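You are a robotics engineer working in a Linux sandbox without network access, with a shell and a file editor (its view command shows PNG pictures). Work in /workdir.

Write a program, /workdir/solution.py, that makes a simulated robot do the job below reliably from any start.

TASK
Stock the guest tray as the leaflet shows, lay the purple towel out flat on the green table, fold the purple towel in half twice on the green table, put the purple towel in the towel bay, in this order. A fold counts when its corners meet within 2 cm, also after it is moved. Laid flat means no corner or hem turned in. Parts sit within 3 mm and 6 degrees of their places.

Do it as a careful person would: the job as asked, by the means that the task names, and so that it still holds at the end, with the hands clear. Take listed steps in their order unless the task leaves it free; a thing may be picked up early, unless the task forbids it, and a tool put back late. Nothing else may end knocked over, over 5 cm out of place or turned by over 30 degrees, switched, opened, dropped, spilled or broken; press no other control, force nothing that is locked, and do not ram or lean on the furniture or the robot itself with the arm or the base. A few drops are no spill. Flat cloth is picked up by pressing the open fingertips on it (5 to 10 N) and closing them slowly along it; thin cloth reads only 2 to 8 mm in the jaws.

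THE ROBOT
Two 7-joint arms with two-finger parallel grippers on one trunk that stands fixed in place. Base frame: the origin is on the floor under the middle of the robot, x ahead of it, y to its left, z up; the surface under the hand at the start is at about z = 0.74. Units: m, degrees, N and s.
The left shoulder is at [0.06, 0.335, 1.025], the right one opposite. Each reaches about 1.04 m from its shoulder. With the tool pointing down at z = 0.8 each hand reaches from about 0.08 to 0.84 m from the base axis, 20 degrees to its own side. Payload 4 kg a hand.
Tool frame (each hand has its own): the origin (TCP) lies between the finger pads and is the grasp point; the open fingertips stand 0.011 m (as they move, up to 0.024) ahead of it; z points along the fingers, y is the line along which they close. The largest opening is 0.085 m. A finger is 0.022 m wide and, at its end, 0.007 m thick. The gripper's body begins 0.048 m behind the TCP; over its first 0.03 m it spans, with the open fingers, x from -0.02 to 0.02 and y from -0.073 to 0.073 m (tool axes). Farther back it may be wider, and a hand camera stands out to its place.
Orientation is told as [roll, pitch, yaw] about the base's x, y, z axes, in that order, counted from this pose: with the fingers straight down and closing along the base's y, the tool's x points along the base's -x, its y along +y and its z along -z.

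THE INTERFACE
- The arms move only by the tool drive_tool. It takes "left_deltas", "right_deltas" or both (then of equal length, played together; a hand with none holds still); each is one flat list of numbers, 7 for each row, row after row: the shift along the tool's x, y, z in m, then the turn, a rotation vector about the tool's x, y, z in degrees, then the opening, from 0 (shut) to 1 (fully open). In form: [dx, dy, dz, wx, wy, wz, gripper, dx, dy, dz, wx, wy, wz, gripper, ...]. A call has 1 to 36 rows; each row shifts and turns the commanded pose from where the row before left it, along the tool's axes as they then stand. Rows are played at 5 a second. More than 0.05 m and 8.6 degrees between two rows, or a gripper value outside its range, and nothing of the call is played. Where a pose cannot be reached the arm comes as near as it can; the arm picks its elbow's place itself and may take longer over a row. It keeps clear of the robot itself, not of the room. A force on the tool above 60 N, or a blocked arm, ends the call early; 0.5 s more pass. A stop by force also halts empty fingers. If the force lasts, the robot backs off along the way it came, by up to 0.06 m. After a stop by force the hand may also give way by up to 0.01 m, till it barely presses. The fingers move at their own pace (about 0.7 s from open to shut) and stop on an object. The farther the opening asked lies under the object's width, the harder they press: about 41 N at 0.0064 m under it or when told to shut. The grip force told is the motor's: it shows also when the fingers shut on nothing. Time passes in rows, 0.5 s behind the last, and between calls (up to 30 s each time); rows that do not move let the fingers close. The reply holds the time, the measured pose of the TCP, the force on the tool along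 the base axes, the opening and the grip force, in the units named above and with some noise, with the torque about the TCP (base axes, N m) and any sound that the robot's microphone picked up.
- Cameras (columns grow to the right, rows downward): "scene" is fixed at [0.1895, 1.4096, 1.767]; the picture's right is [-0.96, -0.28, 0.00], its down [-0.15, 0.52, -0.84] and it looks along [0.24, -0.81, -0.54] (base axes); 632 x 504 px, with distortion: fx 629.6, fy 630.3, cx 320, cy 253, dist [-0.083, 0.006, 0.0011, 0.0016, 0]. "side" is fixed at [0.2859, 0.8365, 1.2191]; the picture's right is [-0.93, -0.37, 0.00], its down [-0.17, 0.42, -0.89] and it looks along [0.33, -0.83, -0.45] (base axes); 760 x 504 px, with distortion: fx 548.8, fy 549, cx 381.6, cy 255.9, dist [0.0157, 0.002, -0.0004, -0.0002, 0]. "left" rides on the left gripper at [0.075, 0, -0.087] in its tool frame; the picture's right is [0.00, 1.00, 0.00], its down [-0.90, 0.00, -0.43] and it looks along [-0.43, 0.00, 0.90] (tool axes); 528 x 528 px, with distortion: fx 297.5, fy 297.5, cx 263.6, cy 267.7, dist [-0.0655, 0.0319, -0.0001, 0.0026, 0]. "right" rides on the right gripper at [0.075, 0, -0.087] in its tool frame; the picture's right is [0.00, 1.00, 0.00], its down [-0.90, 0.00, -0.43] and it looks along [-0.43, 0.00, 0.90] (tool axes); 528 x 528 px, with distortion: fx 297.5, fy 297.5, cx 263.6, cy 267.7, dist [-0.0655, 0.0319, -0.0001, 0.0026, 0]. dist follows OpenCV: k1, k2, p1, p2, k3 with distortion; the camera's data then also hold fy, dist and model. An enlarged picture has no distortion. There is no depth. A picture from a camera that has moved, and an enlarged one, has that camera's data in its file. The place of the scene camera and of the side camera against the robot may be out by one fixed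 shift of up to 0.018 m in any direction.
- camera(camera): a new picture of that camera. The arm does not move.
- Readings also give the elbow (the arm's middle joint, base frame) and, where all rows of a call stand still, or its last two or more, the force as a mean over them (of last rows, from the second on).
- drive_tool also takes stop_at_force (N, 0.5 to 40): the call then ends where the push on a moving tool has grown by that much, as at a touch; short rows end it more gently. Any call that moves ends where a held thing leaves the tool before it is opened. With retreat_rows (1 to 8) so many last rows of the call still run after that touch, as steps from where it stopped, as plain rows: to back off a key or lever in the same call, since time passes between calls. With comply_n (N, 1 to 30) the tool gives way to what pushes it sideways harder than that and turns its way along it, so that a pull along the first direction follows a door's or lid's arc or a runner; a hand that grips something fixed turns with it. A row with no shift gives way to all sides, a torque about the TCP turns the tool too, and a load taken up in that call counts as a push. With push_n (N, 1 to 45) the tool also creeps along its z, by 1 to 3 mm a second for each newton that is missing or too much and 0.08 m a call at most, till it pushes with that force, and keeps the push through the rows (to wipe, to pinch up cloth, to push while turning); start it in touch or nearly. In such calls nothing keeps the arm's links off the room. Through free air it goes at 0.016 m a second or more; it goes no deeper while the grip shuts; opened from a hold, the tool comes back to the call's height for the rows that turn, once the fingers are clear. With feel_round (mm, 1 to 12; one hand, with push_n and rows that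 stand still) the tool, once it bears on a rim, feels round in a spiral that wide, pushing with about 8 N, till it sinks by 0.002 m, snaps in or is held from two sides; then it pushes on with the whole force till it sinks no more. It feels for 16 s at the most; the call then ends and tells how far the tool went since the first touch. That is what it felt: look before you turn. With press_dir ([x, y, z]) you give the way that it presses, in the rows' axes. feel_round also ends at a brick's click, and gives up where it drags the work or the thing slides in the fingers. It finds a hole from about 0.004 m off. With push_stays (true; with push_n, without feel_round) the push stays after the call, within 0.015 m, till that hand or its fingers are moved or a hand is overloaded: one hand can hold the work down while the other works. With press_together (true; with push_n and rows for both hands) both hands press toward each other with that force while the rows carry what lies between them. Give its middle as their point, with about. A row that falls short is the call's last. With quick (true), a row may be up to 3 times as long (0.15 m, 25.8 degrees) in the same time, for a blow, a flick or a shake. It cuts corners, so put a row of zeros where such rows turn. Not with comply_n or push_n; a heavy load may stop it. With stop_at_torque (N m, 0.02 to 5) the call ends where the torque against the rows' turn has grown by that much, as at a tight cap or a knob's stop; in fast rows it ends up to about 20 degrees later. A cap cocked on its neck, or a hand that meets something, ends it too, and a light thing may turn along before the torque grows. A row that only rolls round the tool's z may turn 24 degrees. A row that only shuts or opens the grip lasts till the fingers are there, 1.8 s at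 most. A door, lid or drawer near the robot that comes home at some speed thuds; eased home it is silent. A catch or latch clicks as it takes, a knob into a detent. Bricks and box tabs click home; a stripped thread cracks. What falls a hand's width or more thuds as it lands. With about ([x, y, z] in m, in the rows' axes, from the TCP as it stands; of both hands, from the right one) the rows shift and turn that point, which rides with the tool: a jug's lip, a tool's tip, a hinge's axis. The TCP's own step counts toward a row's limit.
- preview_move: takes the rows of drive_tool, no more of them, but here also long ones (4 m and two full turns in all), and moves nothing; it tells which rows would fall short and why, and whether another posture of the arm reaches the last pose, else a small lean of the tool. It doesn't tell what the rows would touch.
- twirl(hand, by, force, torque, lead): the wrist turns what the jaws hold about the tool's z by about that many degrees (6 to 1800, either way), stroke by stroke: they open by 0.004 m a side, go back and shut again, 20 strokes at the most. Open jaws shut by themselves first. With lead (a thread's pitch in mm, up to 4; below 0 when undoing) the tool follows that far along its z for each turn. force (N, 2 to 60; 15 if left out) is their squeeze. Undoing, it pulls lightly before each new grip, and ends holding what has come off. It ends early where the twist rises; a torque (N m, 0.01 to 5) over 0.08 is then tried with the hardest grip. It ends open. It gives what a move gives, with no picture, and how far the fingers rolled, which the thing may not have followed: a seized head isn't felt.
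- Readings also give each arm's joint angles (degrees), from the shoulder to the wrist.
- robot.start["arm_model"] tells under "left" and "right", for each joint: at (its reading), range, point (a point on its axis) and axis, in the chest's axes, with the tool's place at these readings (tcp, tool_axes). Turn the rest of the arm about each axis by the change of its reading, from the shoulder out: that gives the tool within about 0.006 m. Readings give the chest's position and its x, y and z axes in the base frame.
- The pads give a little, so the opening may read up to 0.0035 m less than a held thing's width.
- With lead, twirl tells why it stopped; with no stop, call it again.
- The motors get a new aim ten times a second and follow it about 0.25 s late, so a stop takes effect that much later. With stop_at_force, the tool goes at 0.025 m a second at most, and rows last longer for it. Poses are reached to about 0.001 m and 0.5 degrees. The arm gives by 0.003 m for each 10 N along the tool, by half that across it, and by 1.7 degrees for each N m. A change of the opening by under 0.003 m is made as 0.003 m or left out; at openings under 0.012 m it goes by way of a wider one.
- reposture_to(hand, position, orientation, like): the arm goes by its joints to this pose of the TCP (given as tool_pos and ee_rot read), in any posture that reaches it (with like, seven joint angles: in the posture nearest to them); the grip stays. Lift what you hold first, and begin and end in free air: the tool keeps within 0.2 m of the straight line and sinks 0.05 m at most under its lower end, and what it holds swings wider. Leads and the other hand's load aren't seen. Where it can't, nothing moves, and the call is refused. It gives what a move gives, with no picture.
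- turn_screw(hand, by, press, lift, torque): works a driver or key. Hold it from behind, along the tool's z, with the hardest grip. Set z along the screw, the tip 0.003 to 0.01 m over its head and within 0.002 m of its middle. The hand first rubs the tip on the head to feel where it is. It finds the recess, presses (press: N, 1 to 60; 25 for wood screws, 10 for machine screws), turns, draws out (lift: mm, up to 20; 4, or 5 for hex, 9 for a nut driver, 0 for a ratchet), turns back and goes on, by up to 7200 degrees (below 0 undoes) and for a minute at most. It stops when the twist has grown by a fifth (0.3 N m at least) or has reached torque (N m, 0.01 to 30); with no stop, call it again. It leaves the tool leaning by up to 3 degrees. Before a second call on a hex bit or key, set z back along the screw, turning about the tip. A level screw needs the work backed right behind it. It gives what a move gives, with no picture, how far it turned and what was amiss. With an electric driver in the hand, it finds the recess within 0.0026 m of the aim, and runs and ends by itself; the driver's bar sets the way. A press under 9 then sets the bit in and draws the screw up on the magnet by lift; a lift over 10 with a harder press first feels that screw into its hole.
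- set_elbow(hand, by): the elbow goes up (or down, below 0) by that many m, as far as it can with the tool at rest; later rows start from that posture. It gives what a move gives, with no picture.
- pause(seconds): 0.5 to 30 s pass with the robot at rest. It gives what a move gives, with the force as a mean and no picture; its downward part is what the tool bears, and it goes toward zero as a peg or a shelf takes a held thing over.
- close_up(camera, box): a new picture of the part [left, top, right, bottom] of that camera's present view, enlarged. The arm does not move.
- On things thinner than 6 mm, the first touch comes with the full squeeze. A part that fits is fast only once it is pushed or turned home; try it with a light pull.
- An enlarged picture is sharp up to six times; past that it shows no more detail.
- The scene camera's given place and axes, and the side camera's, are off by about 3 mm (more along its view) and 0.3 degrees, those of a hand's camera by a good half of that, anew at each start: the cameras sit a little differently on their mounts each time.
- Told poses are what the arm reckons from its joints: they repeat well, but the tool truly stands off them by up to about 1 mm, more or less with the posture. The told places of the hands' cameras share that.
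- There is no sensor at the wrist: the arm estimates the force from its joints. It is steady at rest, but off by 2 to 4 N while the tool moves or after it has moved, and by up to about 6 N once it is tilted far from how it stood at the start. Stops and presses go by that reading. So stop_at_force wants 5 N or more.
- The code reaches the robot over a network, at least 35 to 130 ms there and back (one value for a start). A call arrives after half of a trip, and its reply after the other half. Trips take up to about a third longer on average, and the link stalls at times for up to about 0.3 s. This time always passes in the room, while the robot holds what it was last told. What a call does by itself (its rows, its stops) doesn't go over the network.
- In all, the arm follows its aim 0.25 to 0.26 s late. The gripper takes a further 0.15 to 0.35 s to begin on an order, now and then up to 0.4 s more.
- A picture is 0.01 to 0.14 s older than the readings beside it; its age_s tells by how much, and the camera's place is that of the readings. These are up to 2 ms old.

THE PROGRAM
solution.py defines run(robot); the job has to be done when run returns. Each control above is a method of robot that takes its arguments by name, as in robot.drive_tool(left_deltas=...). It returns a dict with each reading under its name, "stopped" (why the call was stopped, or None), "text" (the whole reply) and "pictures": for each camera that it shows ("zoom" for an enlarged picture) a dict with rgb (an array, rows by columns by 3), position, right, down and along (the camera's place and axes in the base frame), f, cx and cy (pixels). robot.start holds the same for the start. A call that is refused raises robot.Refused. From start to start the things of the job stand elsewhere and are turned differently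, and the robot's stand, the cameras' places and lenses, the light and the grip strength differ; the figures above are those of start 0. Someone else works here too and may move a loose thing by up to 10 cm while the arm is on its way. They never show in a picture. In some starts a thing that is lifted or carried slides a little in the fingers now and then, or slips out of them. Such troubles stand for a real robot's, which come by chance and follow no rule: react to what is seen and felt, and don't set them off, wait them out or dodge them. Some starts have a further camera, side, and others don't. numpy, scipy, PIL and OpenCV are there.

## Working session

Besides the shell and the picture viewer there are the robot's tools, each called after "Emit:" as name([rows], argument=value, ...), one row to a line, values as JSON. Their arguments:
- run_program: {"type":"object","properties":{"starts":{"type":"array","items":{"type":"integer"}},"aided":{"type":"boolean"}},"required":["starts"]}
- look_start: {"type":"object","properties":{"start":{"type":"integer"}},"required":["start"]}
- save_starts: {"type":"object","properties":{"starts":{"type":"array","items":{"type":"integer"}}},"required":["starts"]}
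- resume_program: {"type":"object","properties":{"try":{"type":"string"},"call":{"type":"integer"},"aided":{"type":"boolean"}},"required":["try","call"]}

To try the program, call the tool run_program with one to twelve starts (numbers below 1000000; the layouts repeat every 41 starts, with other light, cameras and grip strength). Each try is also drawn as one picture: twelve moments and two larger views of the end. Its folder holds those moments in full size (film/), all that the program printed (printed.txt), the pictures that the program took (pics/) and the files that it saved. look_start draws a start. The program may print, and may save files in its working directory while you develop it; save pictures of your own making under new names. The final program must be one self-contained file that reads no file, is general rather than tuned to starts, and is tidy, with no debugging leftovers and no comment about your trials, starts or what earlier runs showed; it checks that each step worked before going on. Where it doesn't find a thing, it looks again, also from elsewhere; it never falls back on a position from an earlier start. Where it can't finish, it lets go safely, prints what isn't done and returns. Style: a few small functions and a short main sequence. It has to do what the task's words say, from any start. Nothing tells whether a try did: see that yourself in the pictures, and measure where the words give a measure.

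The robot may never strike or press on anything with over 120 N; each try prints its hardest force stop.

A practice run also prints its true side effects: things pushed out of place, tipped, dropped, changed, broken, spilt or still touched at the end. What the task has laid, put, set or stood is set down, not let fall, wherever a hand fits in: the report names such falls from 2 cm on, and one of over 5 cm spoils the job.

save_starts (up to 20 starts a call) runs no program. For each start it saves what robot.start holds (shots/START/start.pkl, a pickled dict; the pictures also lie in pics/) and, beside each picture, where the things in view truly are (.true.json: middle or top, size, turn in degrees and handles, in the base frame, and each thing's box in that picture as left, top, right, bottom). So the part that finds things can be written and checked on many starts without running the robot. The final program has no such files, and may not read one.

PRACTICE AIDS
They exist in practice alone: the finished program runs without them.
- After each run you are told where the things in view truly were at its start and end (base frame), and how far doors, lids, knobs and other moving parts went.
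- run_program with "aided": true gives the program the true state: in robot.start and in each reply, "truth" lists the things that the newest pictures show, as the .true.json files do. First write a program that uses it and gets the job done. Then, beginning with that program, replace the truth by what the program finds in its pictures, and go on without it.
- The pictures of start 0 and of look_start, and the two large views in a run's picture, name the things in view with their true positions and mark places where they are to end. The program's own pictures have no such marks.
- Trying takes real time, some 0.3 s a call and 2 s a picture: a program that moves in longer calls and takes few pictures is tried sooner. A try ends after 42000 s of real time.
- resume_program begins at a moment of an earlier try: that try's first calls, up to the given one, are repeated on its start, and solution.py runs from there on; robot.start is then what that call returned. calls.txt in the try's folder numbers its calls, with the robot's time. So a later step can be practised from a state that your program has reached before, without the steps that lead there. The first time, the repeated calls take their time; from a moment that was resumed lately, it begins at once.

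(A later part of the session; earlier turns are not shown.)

```bash
cd /workdir && ls && wc -l src/* && cat build.sh && cat src/a_geometry.py src/b_motion.py
```

```text
build.sh
dev
pics
runs
shots
solution.py
src
start0
view
   92 src/a_geometry.py
  138 src/b_motion.py
   92 src/c_shapes.py
  277 src/d_vision.py
  166 src/e_scene.py
  201 src/f_planning.py
  201 src/g_parts.py
   27 src/y_dev.py
   49 src/z_main.py
 1243 total
#!/bin/bash
# dev build: all sources; "./build.sh final" strips the dev lines
cd /workdir
if [ "$1" = final ]; then cat src/*.py | grep -v '#dev$' > solution.py; else cat src/*.py > solution.py; fi
python3 -c "import solution" && wc -l solution.py
"""Stock the guest tray, then flatten, fold and stow the towel.

The left hand fetches each part to a free spot of the table, and the right hand seats it in the
tray. Everything is located by fitting shape models to the pictures of the hand cameras.
Units are metres, degrees and newtons; poses are 4 x 4 matrices in the base frame.
"""
import copy
import itertools
from dataclasses import dataclass
from functools import cached_property, lru_cache

import cv2
import numpy as np
from scipy import ndimage
from scipy.spatial.transform import Rotation

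X, Y, Z = np.eye(3)
TABLE = 0.74
JAWS = 0.085
DOWN = np.diag([-1.0, 1.0, -1.0])


class Trouble(Exception):
    """A step did not work out; the scene has to be looked at again."""


# ---------------------------------------------------------------- geometry

def unit(v):
    return v / np.maximum(np.linalg.norm(v, axis=-1, keepdims=True), 1e-12)


def flat(v):
    return np.asarray(v, float) * (1, 1, 0)


def distance(a, b):
    return float(np.linalg.norm(np.asarray(a) - b))


def heading(v):
    return np.degrees(np.arctan2(v[1], v[0]))


def nearest_turn(angle, to):
    """The same direction as this angle, within half a turn of another."""
    return to + (angle - to + 180) % 360 - 180


def angle_between(a, b):
    return np.degrees(np.arccos(np.clip(unit(a) @ unit(b), -1, 1)))


def turn(axis, degrees=1.0):
    return Rotation.from_rotvec(np.asarray(axis, float) * degrees, degrees=True).as_matrix()


def rotvec(rotation):
    return Rotation.from_matrix(rotation).as_rotvec(degrees=True)


def pose(position=(0, 0, 0), rotation=np.eye(3)):
    result = np.eye(4)
    result[:3, :3], result[:3, 3] = rotation, position
    return result


def place(frame, points):
    return np.asarray(points) @ frame[:3, :3].T + frame[:3, 3]


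def moved(frame, shift):
    return pose(shift) @ frame


def inverse(frame):
    return np.linalg.inv(frame)


def swing(start, end):
    """The shortest rotation, as a vector in degrees, that takes one direction to another."""
    return unit(np.cross(start, end)) * angle_between(start, end)


def tool_pose(position, yaw, lean=(0, 0, 0)):
    return pose(position, turn(lean) @ turn(Z, yaw) @ DOWN)


def yaw_and_lean(tool):
    lean = swing(-Z, tool[:3, 2])
    return heading(turn(lean).T @ tool[:3, :3] @ -X), lean


# ---------------------------------------------------------------- moving the arms

UPPER_ARM, FOREARM, WRIST_TO_TOOL = 0.421, 0.314, 0.3095


def tip_ahead(width):
    """How far the fingertips stand ahead of the tool point at this opening."""
    return 0.024 - 0.013 * (width / JAWS) ** 2


class Hand:
    """One arm: the pose that it was last sent to, and the rows that wait to be played."""

    def __init__(self, arms, name, side):
        self.arms, self.name, self.side = arms, name, side
        self.shoulder = np.array([0.06, 0.335 * side, 1.025])
        self.opening = min(self.reading('width'), JAWS)
        self.load = self.held = None  # the part in the jaws, and its pose in the tool's frame
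        self.resume()

    def reading(self, what):
        return self.arms.latest[f'{self.name}_{what}']

    def measured(self):
        rotation = Rotation.from_euler('xyz', self.reading('ee_rot'), degrees=True).as_matrix()
        return pose(self.reading('tool_pos'), rotation @ DOWN)

    def resume(self):
        """Carry on from where the arm really is."""
        self.rows, self.aim = [], self.measured()
        self.yaw = self.unwound(self.aim, self.reading('joint angles')[6])

    def posture(self, tool):
        """Bearing, span, wrist bend, forearm roll and wrist winding at this pose, with the elbow up."""
        arm = tool[:3, 3] - WRIST_TO_TOOL * tool[:3, 2] - self.shoulder
        span = np.linalg.norm(arm)
        along = min((span ** 2 + UPPER_ARM ** 2 - FOREARM ** 2) / (2 * span), UPPER_ARM)
        elbow = unit(arm) * along + unit(Z - unit(arm) * unit(arm)[2]) * np.sqrt(UPPER_ARM ** 2 - along ** 2)
        hinge = np.cross(tool[:3, 2], arm - elbow) @ tool[:3, :3]
        winding = nearest_turn(self.side * (90 - heading(hinge)), 15)
        roll = angle_between(tool[:3, :3] @ hinge, np.cross(arm, Z))
        return heading(arm), span, angle_between(arm - elbow, tool[:3, 2]), roll, winding

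    def unwound(self, tool, winding=15):
        """The yaw of a pose, counted so that the wrist is wound about this much there."""
        bearing, *_, exact = self.posture(tool)
        return nearest_turn(yaw_and_lean(tool)[0], bearing + 180 - self.side * nearest_turn(exact, winding))

    def reaches(self, tool):
        _, span, bend, roll, winding = self.posture(tool)
        return 0.275 < span < 0.72 and 18 < bend < 110 and roll < 85 and -158 < winding < 188

    def path(self, start, yaw, goal, stride):
        """Evenly spaced poses from start (at this unwound yaw) to goal, and the yaw at the end."""
        end = self.unwound(goal)
        if abs(nearest_turn(end, yaw) - yaw) < 5:
            end = nearest_turn(end, yaw)
        lean, last_lean = yaw_and_lean(start)[1], yaw_and_lean(goal)[1]
        turning = np.hypot(end - yaw, distance(lean, last_lean)) * 1.06
        count = int(max(1, np.ceil(distance(start[:3, 3], goal[:3, 3]) / stride), np.ceil(turning / 8)))
        return [tool_pose(start[:3, 3] + (goal[:3, 3] - start[:3, 3]) * t, yaw + (end - yaw) * t,
                          lean + (last_lean - lean) * t) for t in np.arange(1, count + 1) / count], end

    def step(self, goal, opening=None):
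        """Queue one row."""
        change = inverse(self.aim) @ goal
        self.opening = self.opening if opening is None else float(np.clip(opening, 0, JAWS))
        self.rows.append([*change[:3, 3], *rotvec(change[:3, :3]), self.opening / JAWS])
        self.aim = goal

    def go(self, goal, opening=None, stride=0.045):
        """Queue a straight move."""
        poses, self.yaw = self.path(self.aim, self.yaw, goal, stride)
        for each in poses:
            self.step(each, opening)
        return self

    def shift(self, by, opening=None, stride=0.045):
        return self.go(moved(self.aim, by), opening, stride)

    def grip(self, opening):
        self.step(self.aim, opening)
        self.play()

    def reposture(self, tool):
        """Go to a pose by the joints, ending with the elbow up."""
        bearing, _, bend, _, winding = self.posture(tool)
        angles = Rotation.from_matrix(tool[:3, :3] @ DOWN).as_euler('xyz', degrees=True)
        self.arms.call('reposture_to', hand=self.name, position=tool[:3, 3].tolist(), orientation=angles.tolist(),
                       like=[-float(bearing), 20, 0, 80, 0, float(bend), float(winding)])
        self.resume()

    def play(self, **options):
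        return self.arms.play(**options)


class Arms:
    """Plays the queued rows of both hands together and keeps the newest readings."""

    def __init__(self, robot):
        self.robot, self.latest = robot, robot.start
        self.left, self.right = self.hands = Hand(self, 'left', 1), Hand(self, 'right', -1)

    def call(self, control, **arguments):
        try:
            reply = getattr(self.robot, control)(**arguments)
        except self.robot.Refused as refusal:
            for hand in self.hands:
                hand.resume()
            raise Trouble(f'{control} was refused: {refusal}') from refusal
        self.latest = reply if 'left_tool_pos' in reply else self.latest
        return reply

    def play(self, **options):
        """Run the queued rows. With options the tool may feel its way; tells why it stopped."""
        movers = [hand for hand in self.hands if hand.rows]
        stopped = None
        while not stopped and any(hand.rows for hand in movers):
            count = min(36, max(len(hand.rows) for hand in movers))
            deltas = {}
            for hand in movers:
                rows = (hand.rows + [[0] * 6 + [hand.opening / JAWS]] * count)[:count]
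                deltas[f'{hand.name}_deltas'] = [float(value) for row in rows for value in row]
                hand.rows = hand.rows[count:]
            stopped = self.call('drive_tool', **deltas, **options)['stopped']
        for hand in movers:
            error = inverse(hand.aim) @ hand.measured()
            if not options and (np.linalg.norm(error[:3, 3]) > 0.008 or np.linalg.norm(rotvec(error[:3, :3])) > 4):
                stopped = stopped or f'the {hand.name} hand fell short'
        if stopped: note('stopped:', stopped)  #dev
        if stopped or 'push_n' in options:
            for hand in movers:
                hand.resume()
        if stopped and not options:
            raise Trouble(stopped)
        return stopped
```

```bash
cd /workdir && cat src/c_shapes.py src/d_vision.py
```

```text
# ---------------------------------------------------------------- shapes (sizes given in mm)

def loop(length, width, corner, height, at=(0, 0)):
    """The outline of a level rectangle with rounded corners."""
    points = []
    for quarter, (sx, sy) in enumerate([(1, 1), (-1, 1), (-1, -1), (1, -1)]):
        for angle in np.radians(90 * quarter + np.linspace(0, 90, 2 + int(min(corner, 10)))):
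            points.append([at[0] + sx * (length / 2 - corner) + corner * np.cos(angle),
                           at[1] + sy * (width / 2 - corner) + corner * np.sin(angle), height])
    return np.array(points) / 1000


def ring(diameter, height, at=(0, 0)):
    return loop(diameter, diameter, diameter / 2, height, at)


def prism(length, width, corner, bottom, top, at=(0, 0)):
    return np.vstack([loop(length, width, corner, bottom, at), loop(length, width, corner, top, at)])


def lathed(*profile):
    return np.vstack([ring(diameter, height) for diameter, height in profile])


@dataclass
class Shape:
    """Convex solids, rims that are darker inside, and a colour range (hue, saturation, value)."""
    solids: list
    rims: list
    colour: tuple
    symmetry: int  # the turn after which it looks the same; 0 if round
    blocks: list = None  # what the hand must avoid, if not the solids

    @cached_property
    def points(self):
        return np.vstack(self.solids)

    @cached_property
    def size(self):
        return np.ptp(self.points, axis=0)

    @cached_property
    def middle(self):
        return Z * self.size[2] / 2


def bottle(colour):
    return Shape([lathed((28, 0), (30, 1), (30, 65), (20, 71.5)), lathed((20, 71.5), (20, 86))], [], colour, 0)


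CUP = Shape([lathed((55, 0), (56, 1), (56, 74.3), (54.6, 75))], [ring(50, 75)], ((125, 175), (0.18, 0.6), (0.08, 0.62)), 0)
LID = Shape([lathed((46, 0), (48, 6)), lathed((58, 6), (58, 9), (16, 13)), lathed((15, 13), (15, 26), (13, 28))], [],
            ((110, 190), (0.02, 0.32), (0.5, 1.5)), 0)
BOX = Shape([prism(24, 18, 0.5, 0, 160)], [], ((37, 80), (0.14, 0.48), (0.35, 1.3)), 180)
DISH = Shape([prism(74, 50, 6, 0, 18)], [loop(68, 44, 3, 18)], ((0, 360), (0, 0.15), (0.55, 1.5)), 180)
SOAP = Shape([np.vstack([prism(62, 38, 5, 3, 21), prism(56, 32, 2, 0, 24)])], [], ((38, 75), (0.42, 1), (0.45, 1.5)), 180)
BLUE_BOTTLE = bottle(((178, 225), (0.25, 1), (0.25, 1.3)))
PINK_BOTTLE = bottle(((320, 375), (0.14, 0.8), (0.25, 1.3)))
LEAFLET = Shape([np.vstack([loop(420, 193, 0, 0), loop(420, 2, 0, 265, (0, 70))])], [], ((0, 360), (0, 0.16), (0.5, 1.5)), 360,
                [prism(420, 193 - 0.63 * low, 0, low, low + 26.5, (0, 0.315 * low)) for low in np.arange(10) * 26.5])
PADS = Shape([prism(21.8, 37.5, 4.9, 42.6, 49.05)[:, [0, 2, 1]] * (1, side, 1) + (0.0004, 0, -0.008) for side in (1, -1)],
             [], ((0, 360), (0, 1), (0, 2)), 360)

TRAY_TOP = 26
CUP_HOLE, DISH_RECESS, BAY = (-62, 135), (-58, 66), (0, -70)
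BOX_SLOTS, BOTTLE_HOLES = [(12, 142), (72, 142)], [(14, 66), (76, 66)]
TRAY = Shape([prism(210, 350, 0.5, 0, TRAY_TOP)],
             [ring(57.6, TRAY_TOP, CUP_HOLE), loop(75.6, 51.6, 0, TRAY_TOP, DISH_RECESS), loop(198, 198, 0, TRAY_TOP, BAY)]
             + [loop(25.6, 19.6, 0, TRAY_TOP, at) for at in BOX_SLOTS]
             + [ring(31.5, TRAY_TOP, at) for at in BOTTLE_HOLES], ((15, 44), (0.33, 0.85), (0.15, 1.1)), 360,
             [prism(210, 350, 0, 0, 5)] + [prism(*size, 0, 0, TRAY_TOP, at) for size, at in [
                 ((210, 146), (0, 102)), ((210, 6), (0, -172)), ((6, 350), (102, 0)), ((6, 350), (-102, 0))]])
BOARD = Shape([prism(200, 300, 0, 0, 7)], [], ((0, 360), (0, 0.3), (0.14, 0.52)), 180)
HOLDER = Shape([prism(36, 30, 0, 0, 20)], [], None, 180)
TOWEL_COLOUR = ((235, 300), (0.12, 1), (0.08, 1.2))
TABLE_COLOUR = ((120, 168), (0.12, 0.32), (0.45, 1.05))


def hand_blocks(width):
    """Boxes (low corner, high corner) in the tool frame that hold the gripper at this opening."""
    inner, tip = width * 500, tip_ahead(width) * 1000
    finger = [((-8, inner, tip - 8), (8, inner + 7, tip)),
              ((-11, inner, tip - 38), (11, inner + 7, tip - 3)),
              ((-8, inner, tip - 38), (8, inner + 13, tip - 8)),
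              ((-18, max(inner - 14, 0), tip - 60), (18, inner + 31, tip - 38)),
              ((-20, 0, -100), (20, 64 + inner / 4.5, -48))]
    mirrored = [((a[0], -b[1], a[2]), (b[0], -a[1], b[2])) for a, b in finger]
    behind = [((-55, -38, -125), (38, 38, -80)), ((38, -24, -122), (102, 24, -82)),
              ((-47, -47, -300), (47, 47, -125)), ((47, -45, -170), (82, 45, -138))]
    return np.array(finger + mirrored + behind) / 1000


# ---------------------------------------------------------------- pictures

CAMERA_MOUNT = np.array([0.075, 0, -0.087])
FAINT_EDGE = 0.005
SURE, LIKELY = 0.6, 0.42  # match scores
CELL = 0.004
GRID = np.array([[(x, y, TABLE) for y in np.arange(-0.92, 0.8, CELL)] for x in np.arange(0.16, 1.08, CELL)])


class View:
    """An undistorted picture from a hand camera, with a mask of where the gripper is not."""

    def __init__(self, picture, tool, width, mount, balance=1):
        lens = np.array([[picture['f'], 0, picture['cx']], [0, picture.get('fy', picture['f']), picture['cy']], [0, 0, 1]])
        self.rgb = cv2.undistort(np.float32(picture['rgb'][..., :3] / 255 * balance), lens, np.array(picture.get('dist', [0.0] * 5)))
        self.position = place(tool, mount)
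        self.matrix = lens @ np.array([picture['right'], picture['down'], picture['along']])
        self.free = np.ones(self.rgb.shape[:2], np.uint8)
        for block in hand_blocks(width)[:10]:
            corners = np.array(list(itertools.product(*block.T)))
            self.fill(self.free, place(tool, corners), 0)
        self.free = cv2.erode(self.free, np.ones((7, 7), np.uint8), borderValue=0)

    def depth(self, points):
        return (points - self.position) @ self.matrix[2]

    def project(self, points):
        scaled = (points - self.position) @ self.matrix.T
        return scaled[..., :2] / np.maximum(scaled[..., 2:], 0.004)

    def pixels_per_metre(self, point):
        return np.linalg.norm(np.cross(self.matrix[0], self.matrix[2])) / max(self.depth(point), 0.05)

    def on_level(self, pixels, height):
        """Where the rays through these pixels meet a level plane."""
        rays = np.insert(np.asarray(pixels, float), 2, 1, axis=-1) @ np.linalg.inv(self.matrix).T
        return self.position + rays * (height - self.position[2]) / np.minimum(rays[..., 2:], -1e-3)

    def fill(self, image, points, value):
        cv2.fillConvexPoly(image, cv2.convexHull(np.int32(np.round(self.project(points)))), value)

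    def sees(self, points):
        return sample(self.free, self.project(points), cv2.INTER_NEAREST) > 0

    def without(self, things):
        """The same view with the outlines of these things masked out."""
        view = copy.copy(self)
        view.free = self.free.copy()
        for thing in things:
            for solid in thing.shape.solids:
                grown = solid + 0.002 * unit(solid - solid.mean(0))
                self.fill(view.free, place(thing.frame, grown), 0)
        view.edges = self.edges * view.free
        return view

    def table_colour(self):
        pixels = np.argwhere(self.free[::6, ::6])[:, ::-1] * 6
        x, y, _ = self.on_level(pixels, TABLE).T
        colours = self.rgb[pixels[:, 1], pixels[:, 0]][(x > 0.3) & (x < 0.85) & (abs(y) < 0.65)]
        greenness = np.log(colours[:, 1] / (np.maximum(colours[:, 0], colours[:, 2]) + 0.02) + 0.02)
        return np.median(colours[greenness > np.percentile(greenness, 65)], axis=0)

    def coloured(self, colour):
        """The mask of the pixels within a colour range."""
        (low, high), saturation, value = colour
        hue, s, v = np.moveaxis(self.hsv, -1, 0)
        return np.float32(((hue - low) % 360 <= high - low) & (s >= saturation[0]) & (s <= saturation[1])
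                          & (v >= value[0]) & (v <= value[1])) * self.free

    @cached_property
    def hsv(self):
        return cv2.cvtColor(cv2.GaussianBlur(self.rgb, (0, 0), 1.0), cv2.COLOR_RGB2HSV)

    @cached_property
    def tones(self):
        """Brightness and two colour differences; the colours weigh more, as shadows lack them."""
        mix = np.float32([[0.33, 0.34, 0.33], [1.5, -1.5, 0], [0.75, 0.75, -1.5]])
        return cv2.GaussianBlur(np.sqrt(self.rgb + 0.02) @ mix.T, (0, 0), 0.7)

    @cached_property
    def edges(self):
        """How much each pixel looks like an edge, for eight directions of its normal."""
        across, down = (cv2.Sobel(self.tones, cv2.CV_32F, *order, scale=1 / 8) for order in ((1, 0), (0, 1)))
        total = (across ** 2 + down ** 2).sum(-1)
        maps = []
        for angle in np.float32(np.arange(8) * np.pi / 8):
            power = ((across * np.cos(angle) + down * np.sin(angle)) ** 2).sum(-1)
            maps.append(cv2.GaussianBlur((power / (total + FAINT_EDGE ** 2)) ** 2, (0, 0), 0.8) * self.free)
        return np.array(maps)


def sample(image, pixels, method=cv2.INTER_LINEAR):
    grid = np.float32(pixels).reshape(-1, pixels.shape[-2] if pixels.ndim > 2 else 1, 2)
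    return cv2.remap(image, grid, None, method).reshape(pixels.shape[:-1] + image.shape[2:])


def along_loop(view, corners):
    """Evenly spaced points on a closed line, and its outward normals in the picture."""
    corners = np.vstack([corners, corners[:1]])
    pixels = view.project(corners)
    sides = np.diff(pixels, axis=0)
    run = np.concatenate([[0], np.cumsum(np.linalg.norm(sides, axis=1) + 1e-6)])
    count = int(np.clip(run[-1] / 3, 8, 150))
    stations = (np.arange(count) + 0.5) * run[-1] / count
    side = np.searchsorted(run, stations) - 1
    part = ((stations - run[side]) / np.diff(run)[side])[:, None]
    depth = np.maximum(view.depth(corners), 0.004)[:, None]
    part = part * depth[side] / (part * depth[side] + (1 - part) * depth[side + 1])
    sense = np.sign(cv2.contourArea(np.float32(pixels), True))
    return corners[side] + part * (corners[side + 1] - corners[side]), unit(sides[side, ::-1] * (sense, -sense))


def outline(shape, frame, view):
    """The edges of a shape in a view: points, picture normals and whether each lies on a rim."""
    found, covers = [], []
    for solid in sorted((place(frame, solid) for solid in shape.solids), key=lambda s: distance(s.mean(0), view.position)):
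        pixels = np.float32(view.project(solid))
        hull = cv2.convexHull(pixels, returnPoints=False)[:, 0]
        points, normals = along_loop(view, solid[hull])
        shown = np.array([all(cv2.pointPolygonTest(cover, tuple(pixel), True) < -1 for cover in covers)
                          for pixel in view.project(points)])
        found.append((points[shown], normals[shown], np.zeros(shown.sum(), bool)))
        covers.append(pixels[hull])
    if unit(view.position - place(frame, 2 * shape.middle)) @ frame[:3, 2] > 0.15:
        for rim in shape.rims:
            points, normals = along_loop(view, place(frame, rim))
            found.append((points, normals, np.ones(len(points), bool)))
    return [np.concatenate(column) for column in zip(*found)]


def nearest_edges(view, pixels, normals, on_rim, reach):
    """How far along each normal the picture's edge lies, in pixels, and how clear it is (0 to 1)."""
    steps = np.arange(-reach - 1, reach + 1.1, 0.5)
    lines = pixels[:, None] + normals[:, None] * steps[:, None]
    sideways = normals[:, None, ::-1] * (1, -1)
    profile = sum(sample(view.tones, lines + sideways * side) for side in (-1, 0, 1)) / 3
    slope = profile[:, 2:] - profile[:, :-2]
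    strength = np.where(on_rim[:, None], np.maximum(slope[..., 0], 0), np.linalg.norm(slope, axis=-1))
    before, here, after, steps = strength[:, :-2], strength[:, 1:-1], strength[:, 2:], steps[2:-2]
    clarity = here / (here + 3 * FAINT_EDGE) * (here >= before) * (here > after)
    best = np.arange(len(pixels)), np.argmax(clarity * np.exp(-0.5 * (steps / reach) ** 2), axis=1)
    bend = np.minimum(before + after - 2 * here, -1e-9)[best]
    return steps[best[1]] + np.clip(0.25 * (before - after)[best] / bend, -0.25, 0.25), clarity[best] ** 2


def refine(shape, frame, views, slack, axes=np.eye(3)):
    """Fit a shape's edges to the pictures. Slack: how far it may shift (mm) and turn on each axis."""
    scaled = np.kron(np.eye(2), axes) / np.concatenate([np.array(slack[:3]) / 1000, np.radians(slack[3:])])
    stiffness, change = scaled @ scaled.T, np.zeros(6)
    for reach in (4, 3, 3, 2, 2, 1.5, 1.5):
        middle = place(frame, shape.middle)
        system, pull = stiffness, -stiffness @ change
        for view in views:
            points, normals, on_rim = outline(shape, frame, view)
            pixels = view.project(points)
            offsets, weights = nearest_edges(view, pixels, normals, on_rim, reach)
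            weights *= view.sees(points) / (1 + (2.5 * offsets / reach) ** 2) ** 2
            gain = (normals @ view.matrix[:2] - (normals * pixels).sum(1)[:, None] * view.matrix[2]) / view.depth(points)[:, None]
            gain = np.hstack([gain, np.cross(points - middle, gain)])
            system, pull = system + gain.T @ (gain * weights[:, None]), pull + gain.T @ (offsets * weights)
        step = np.linalg.solve(system, pull)
        change += step
        frame = pose(middle + step[:3], turn(np.degrees(step[3:]))) @ pose(-middle) @ frame
    return frame


def likeness(shape, frame, layers, shifts):
    """How well the pictures show the shape's edges and colour (0 to 1), for each shift of it."""
    edge = tint = weight = np.full(len(shifts), 1e-9)
    middle = place(frame, shape.middle)
    for view, edges, colour in layers:
        if view.depth(middle) < 0.03:
            continue
        points, normals, on_rim = outline(shape, frame, view)
        enough = min(0.6, 100 / len(points))
        stride = 1 + len(points) // 110 if len(shifts) > 1 else 1
        points, normals, on_rim = points[::stride], normals[::stride], on_rim[::stride]
        pixels = np.clip(np.round(view.project(points + shifts[:, None])), 0, np.array(colour.shape[::-1]) - 1)
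        columns, rows = np.moveaxis(np.int32(pixels), -1, 0)
        directions = np.int32(np.round(np.arctan2(normals[:, 1], normals[:, 0]) / np.pi * 8)) % 8
        seen = view.free[rows, columns].mean(1)
        trust = seen ** 2 / view.depth(middle)
        edge = edge + trust * edges[directions, rows, columns].mean(1) / np.maximum(seen, enough)
        inner = view.project((points + 0.35 * (middle - points))[::2] + shifts[:, None])
        filled = sample(colour, inner).mean(1) / np.maximum(sample(view.free, inner).mean(1), 0.05)
        tint, weight = tint + trust * np.minimum(filled / 0.6, 1), weight + trust
    return edge * (0.2 + 0.8 * tint / weight) / (weight + 0.03)


def sweep(shape, guesses, views, radius, pitch, shun=()):
    """Slide each guess over a level grid; (score, pose) for the best place of each, best first."""
    steps = np.arange(-round(radius / pitch), round(radius / pitch) + 1) * pitch
    shifts = np.array([(x, y, 0) for x in steps for y in steps])
    layers = []
    for view in views:
        blur = np.ones((1 + 2 * int(0.6 * pitch * view.pixels_per_metre(guesses[0][:3, 3])),) * 2, np.uint8)
        layers.append((view, np.array([cv2.dilate(edges, blur) for edges in view.edges]), view.coloured(shape.colour)))
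    found = []
    for guess in guesses:
        scores = likeness(shape, guess, layers, shifts)
        for other in shun:
            scores[np.linalg.norm(place(guess, shape.middle) + shifts - other, axis=1) < 0.022] = 0
        found.append((scores.max(), moved(guess, shifts[scores.argmax()])))
    return sorted(found, key=lambda entry: -entry[0])


def rocked(shape, frame, turns):
    """The pose turned about the shape's middle by each of these rotation vectors."""
    middle = place(frame, shape.middle)
    return [pose(middle, turn(by)) @ pose(-middle) @ frame for by in turns]


def match(shape, guesses, views, radius, slack, shun=(), axes=np.eye(3)):
    """The score and pose of the best fit within a radius of one of the guesses."""
    size = shape.size.max()
    rough = [frame for _, frame in sweep(shape, guesses, views, radius, size / 30, shun)[:4]]
    if min(slack[3:5]) > 5:
        rough += rocked(shape, rough[0], [turn(Z, yaw) @ X * tilt for tilt in (8, 16) for yaw in range(0, 360, 45)])
    close = [frame for _, frame in sweep(shape, rough, views, size / 16, size / 70, shun)[:4]]
    fitted = [refine(shape, frame, views, slack, axes) for frame in close]
    return sweep(shape, fitted, views, 0, 1e-4, shun)[0]


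def overhead(views, images, points):
    """The mean of some picture-sized images at these points, over the views that show them."""
    total = sum(sample(image, view.project(points)) for view, image in zip(views, images))
    return total / np.maximum(sum(view.sees(points) * 1.0 for view in views), 1)


def candidates(shape, views, height, zone):
    """Points at this height where the shape's colour and edges come together, likeliest first."""
    points, cells = flat(GRID) + Z * height, shape.size.max() / CELL
    evidence = [view.coloured(shape.colour) * cv2.blur(view.edges.max(0), (5, 5)) for view in views]
    density = ndimage.gaussian_filter(overhead(views, evidence, points) * zone, cells / 3.5)
    peaks = (density == ndimage.maximum_filter(density, int(0.6 * cells))) & (density > 0.08 * density.max())
    return points[peaks][np.argsort(-density[peaks])]


def resting(shape, rotation, point, floor):
    """The pose in which the shape, so turned, lies on a floor with its middle over a point."""
    frame = pose(flat(point), rotation) @ pose(-shape.middle)
    return moved(frame, Z * (floor - place(frame, shape.points)[:, 2].min()))


def best_of(matches):
    """The first match that is beyond doubt, or else the best one."""
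    best = 0, None
    for score, frame in matches:
        best = (score, frame) if score > best[0] else best
        if score > SURE:
            break
    return best


def search(shape, views, zone, tip, floor, slack, tries, shun=()):
    """Matches for a shape that rests on a floor within a zone, tipped by a given rotation."""
    size = shape.size.max()
    upright = abs(tip[2, 2]) > 0.99
    yaws = np.arange(0, (shape.symmetry or 1) if upright else 360, 7.5 if size > 0.2 or not upright else 15)
    height = place(resting(shape, tip, Z, floor), shape.middle)[2]
    for point in candidates(shape, views, height, zone)[:tries]:
        near = [view for view in views if view.sees(point + flat(shape.points)).any()]
        guesses = [resting(shape, turn(Z, yaw) @ tip, point, floor) for yaw in yaws]
        yield match(shape, guesses, near, 0.45 * size, slack, shun) if near else (0, None)


def camera_mount(shots):
    """Where a hand camera really sits on its hand, from how it shows the open fingertips."""
    picture, tool, _ = shots[-1]
    brightest = np.max([shot[0]['rgb'] for shot in shots], axis=0)
    view = View({**picture, 'rgb': np.clip(brightest, 85, 150)}, tool, JAWS, CAMERA_MOUNT)
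    view.free[:] = 1
    guesses = [moved(tool, Z * height) for height in np.arange(-0.005, 0.0051, 0.001)]
    fitted = refine(PADS, sweep(PADS, guesses, [view], 0.006, 0.0004)[0][1], [view], (3, 3, 3, 0.05, 0.05, 0.05))
    return CAMERA_MOUNT - place(inverse(tool), fitted[:3, 3])
```

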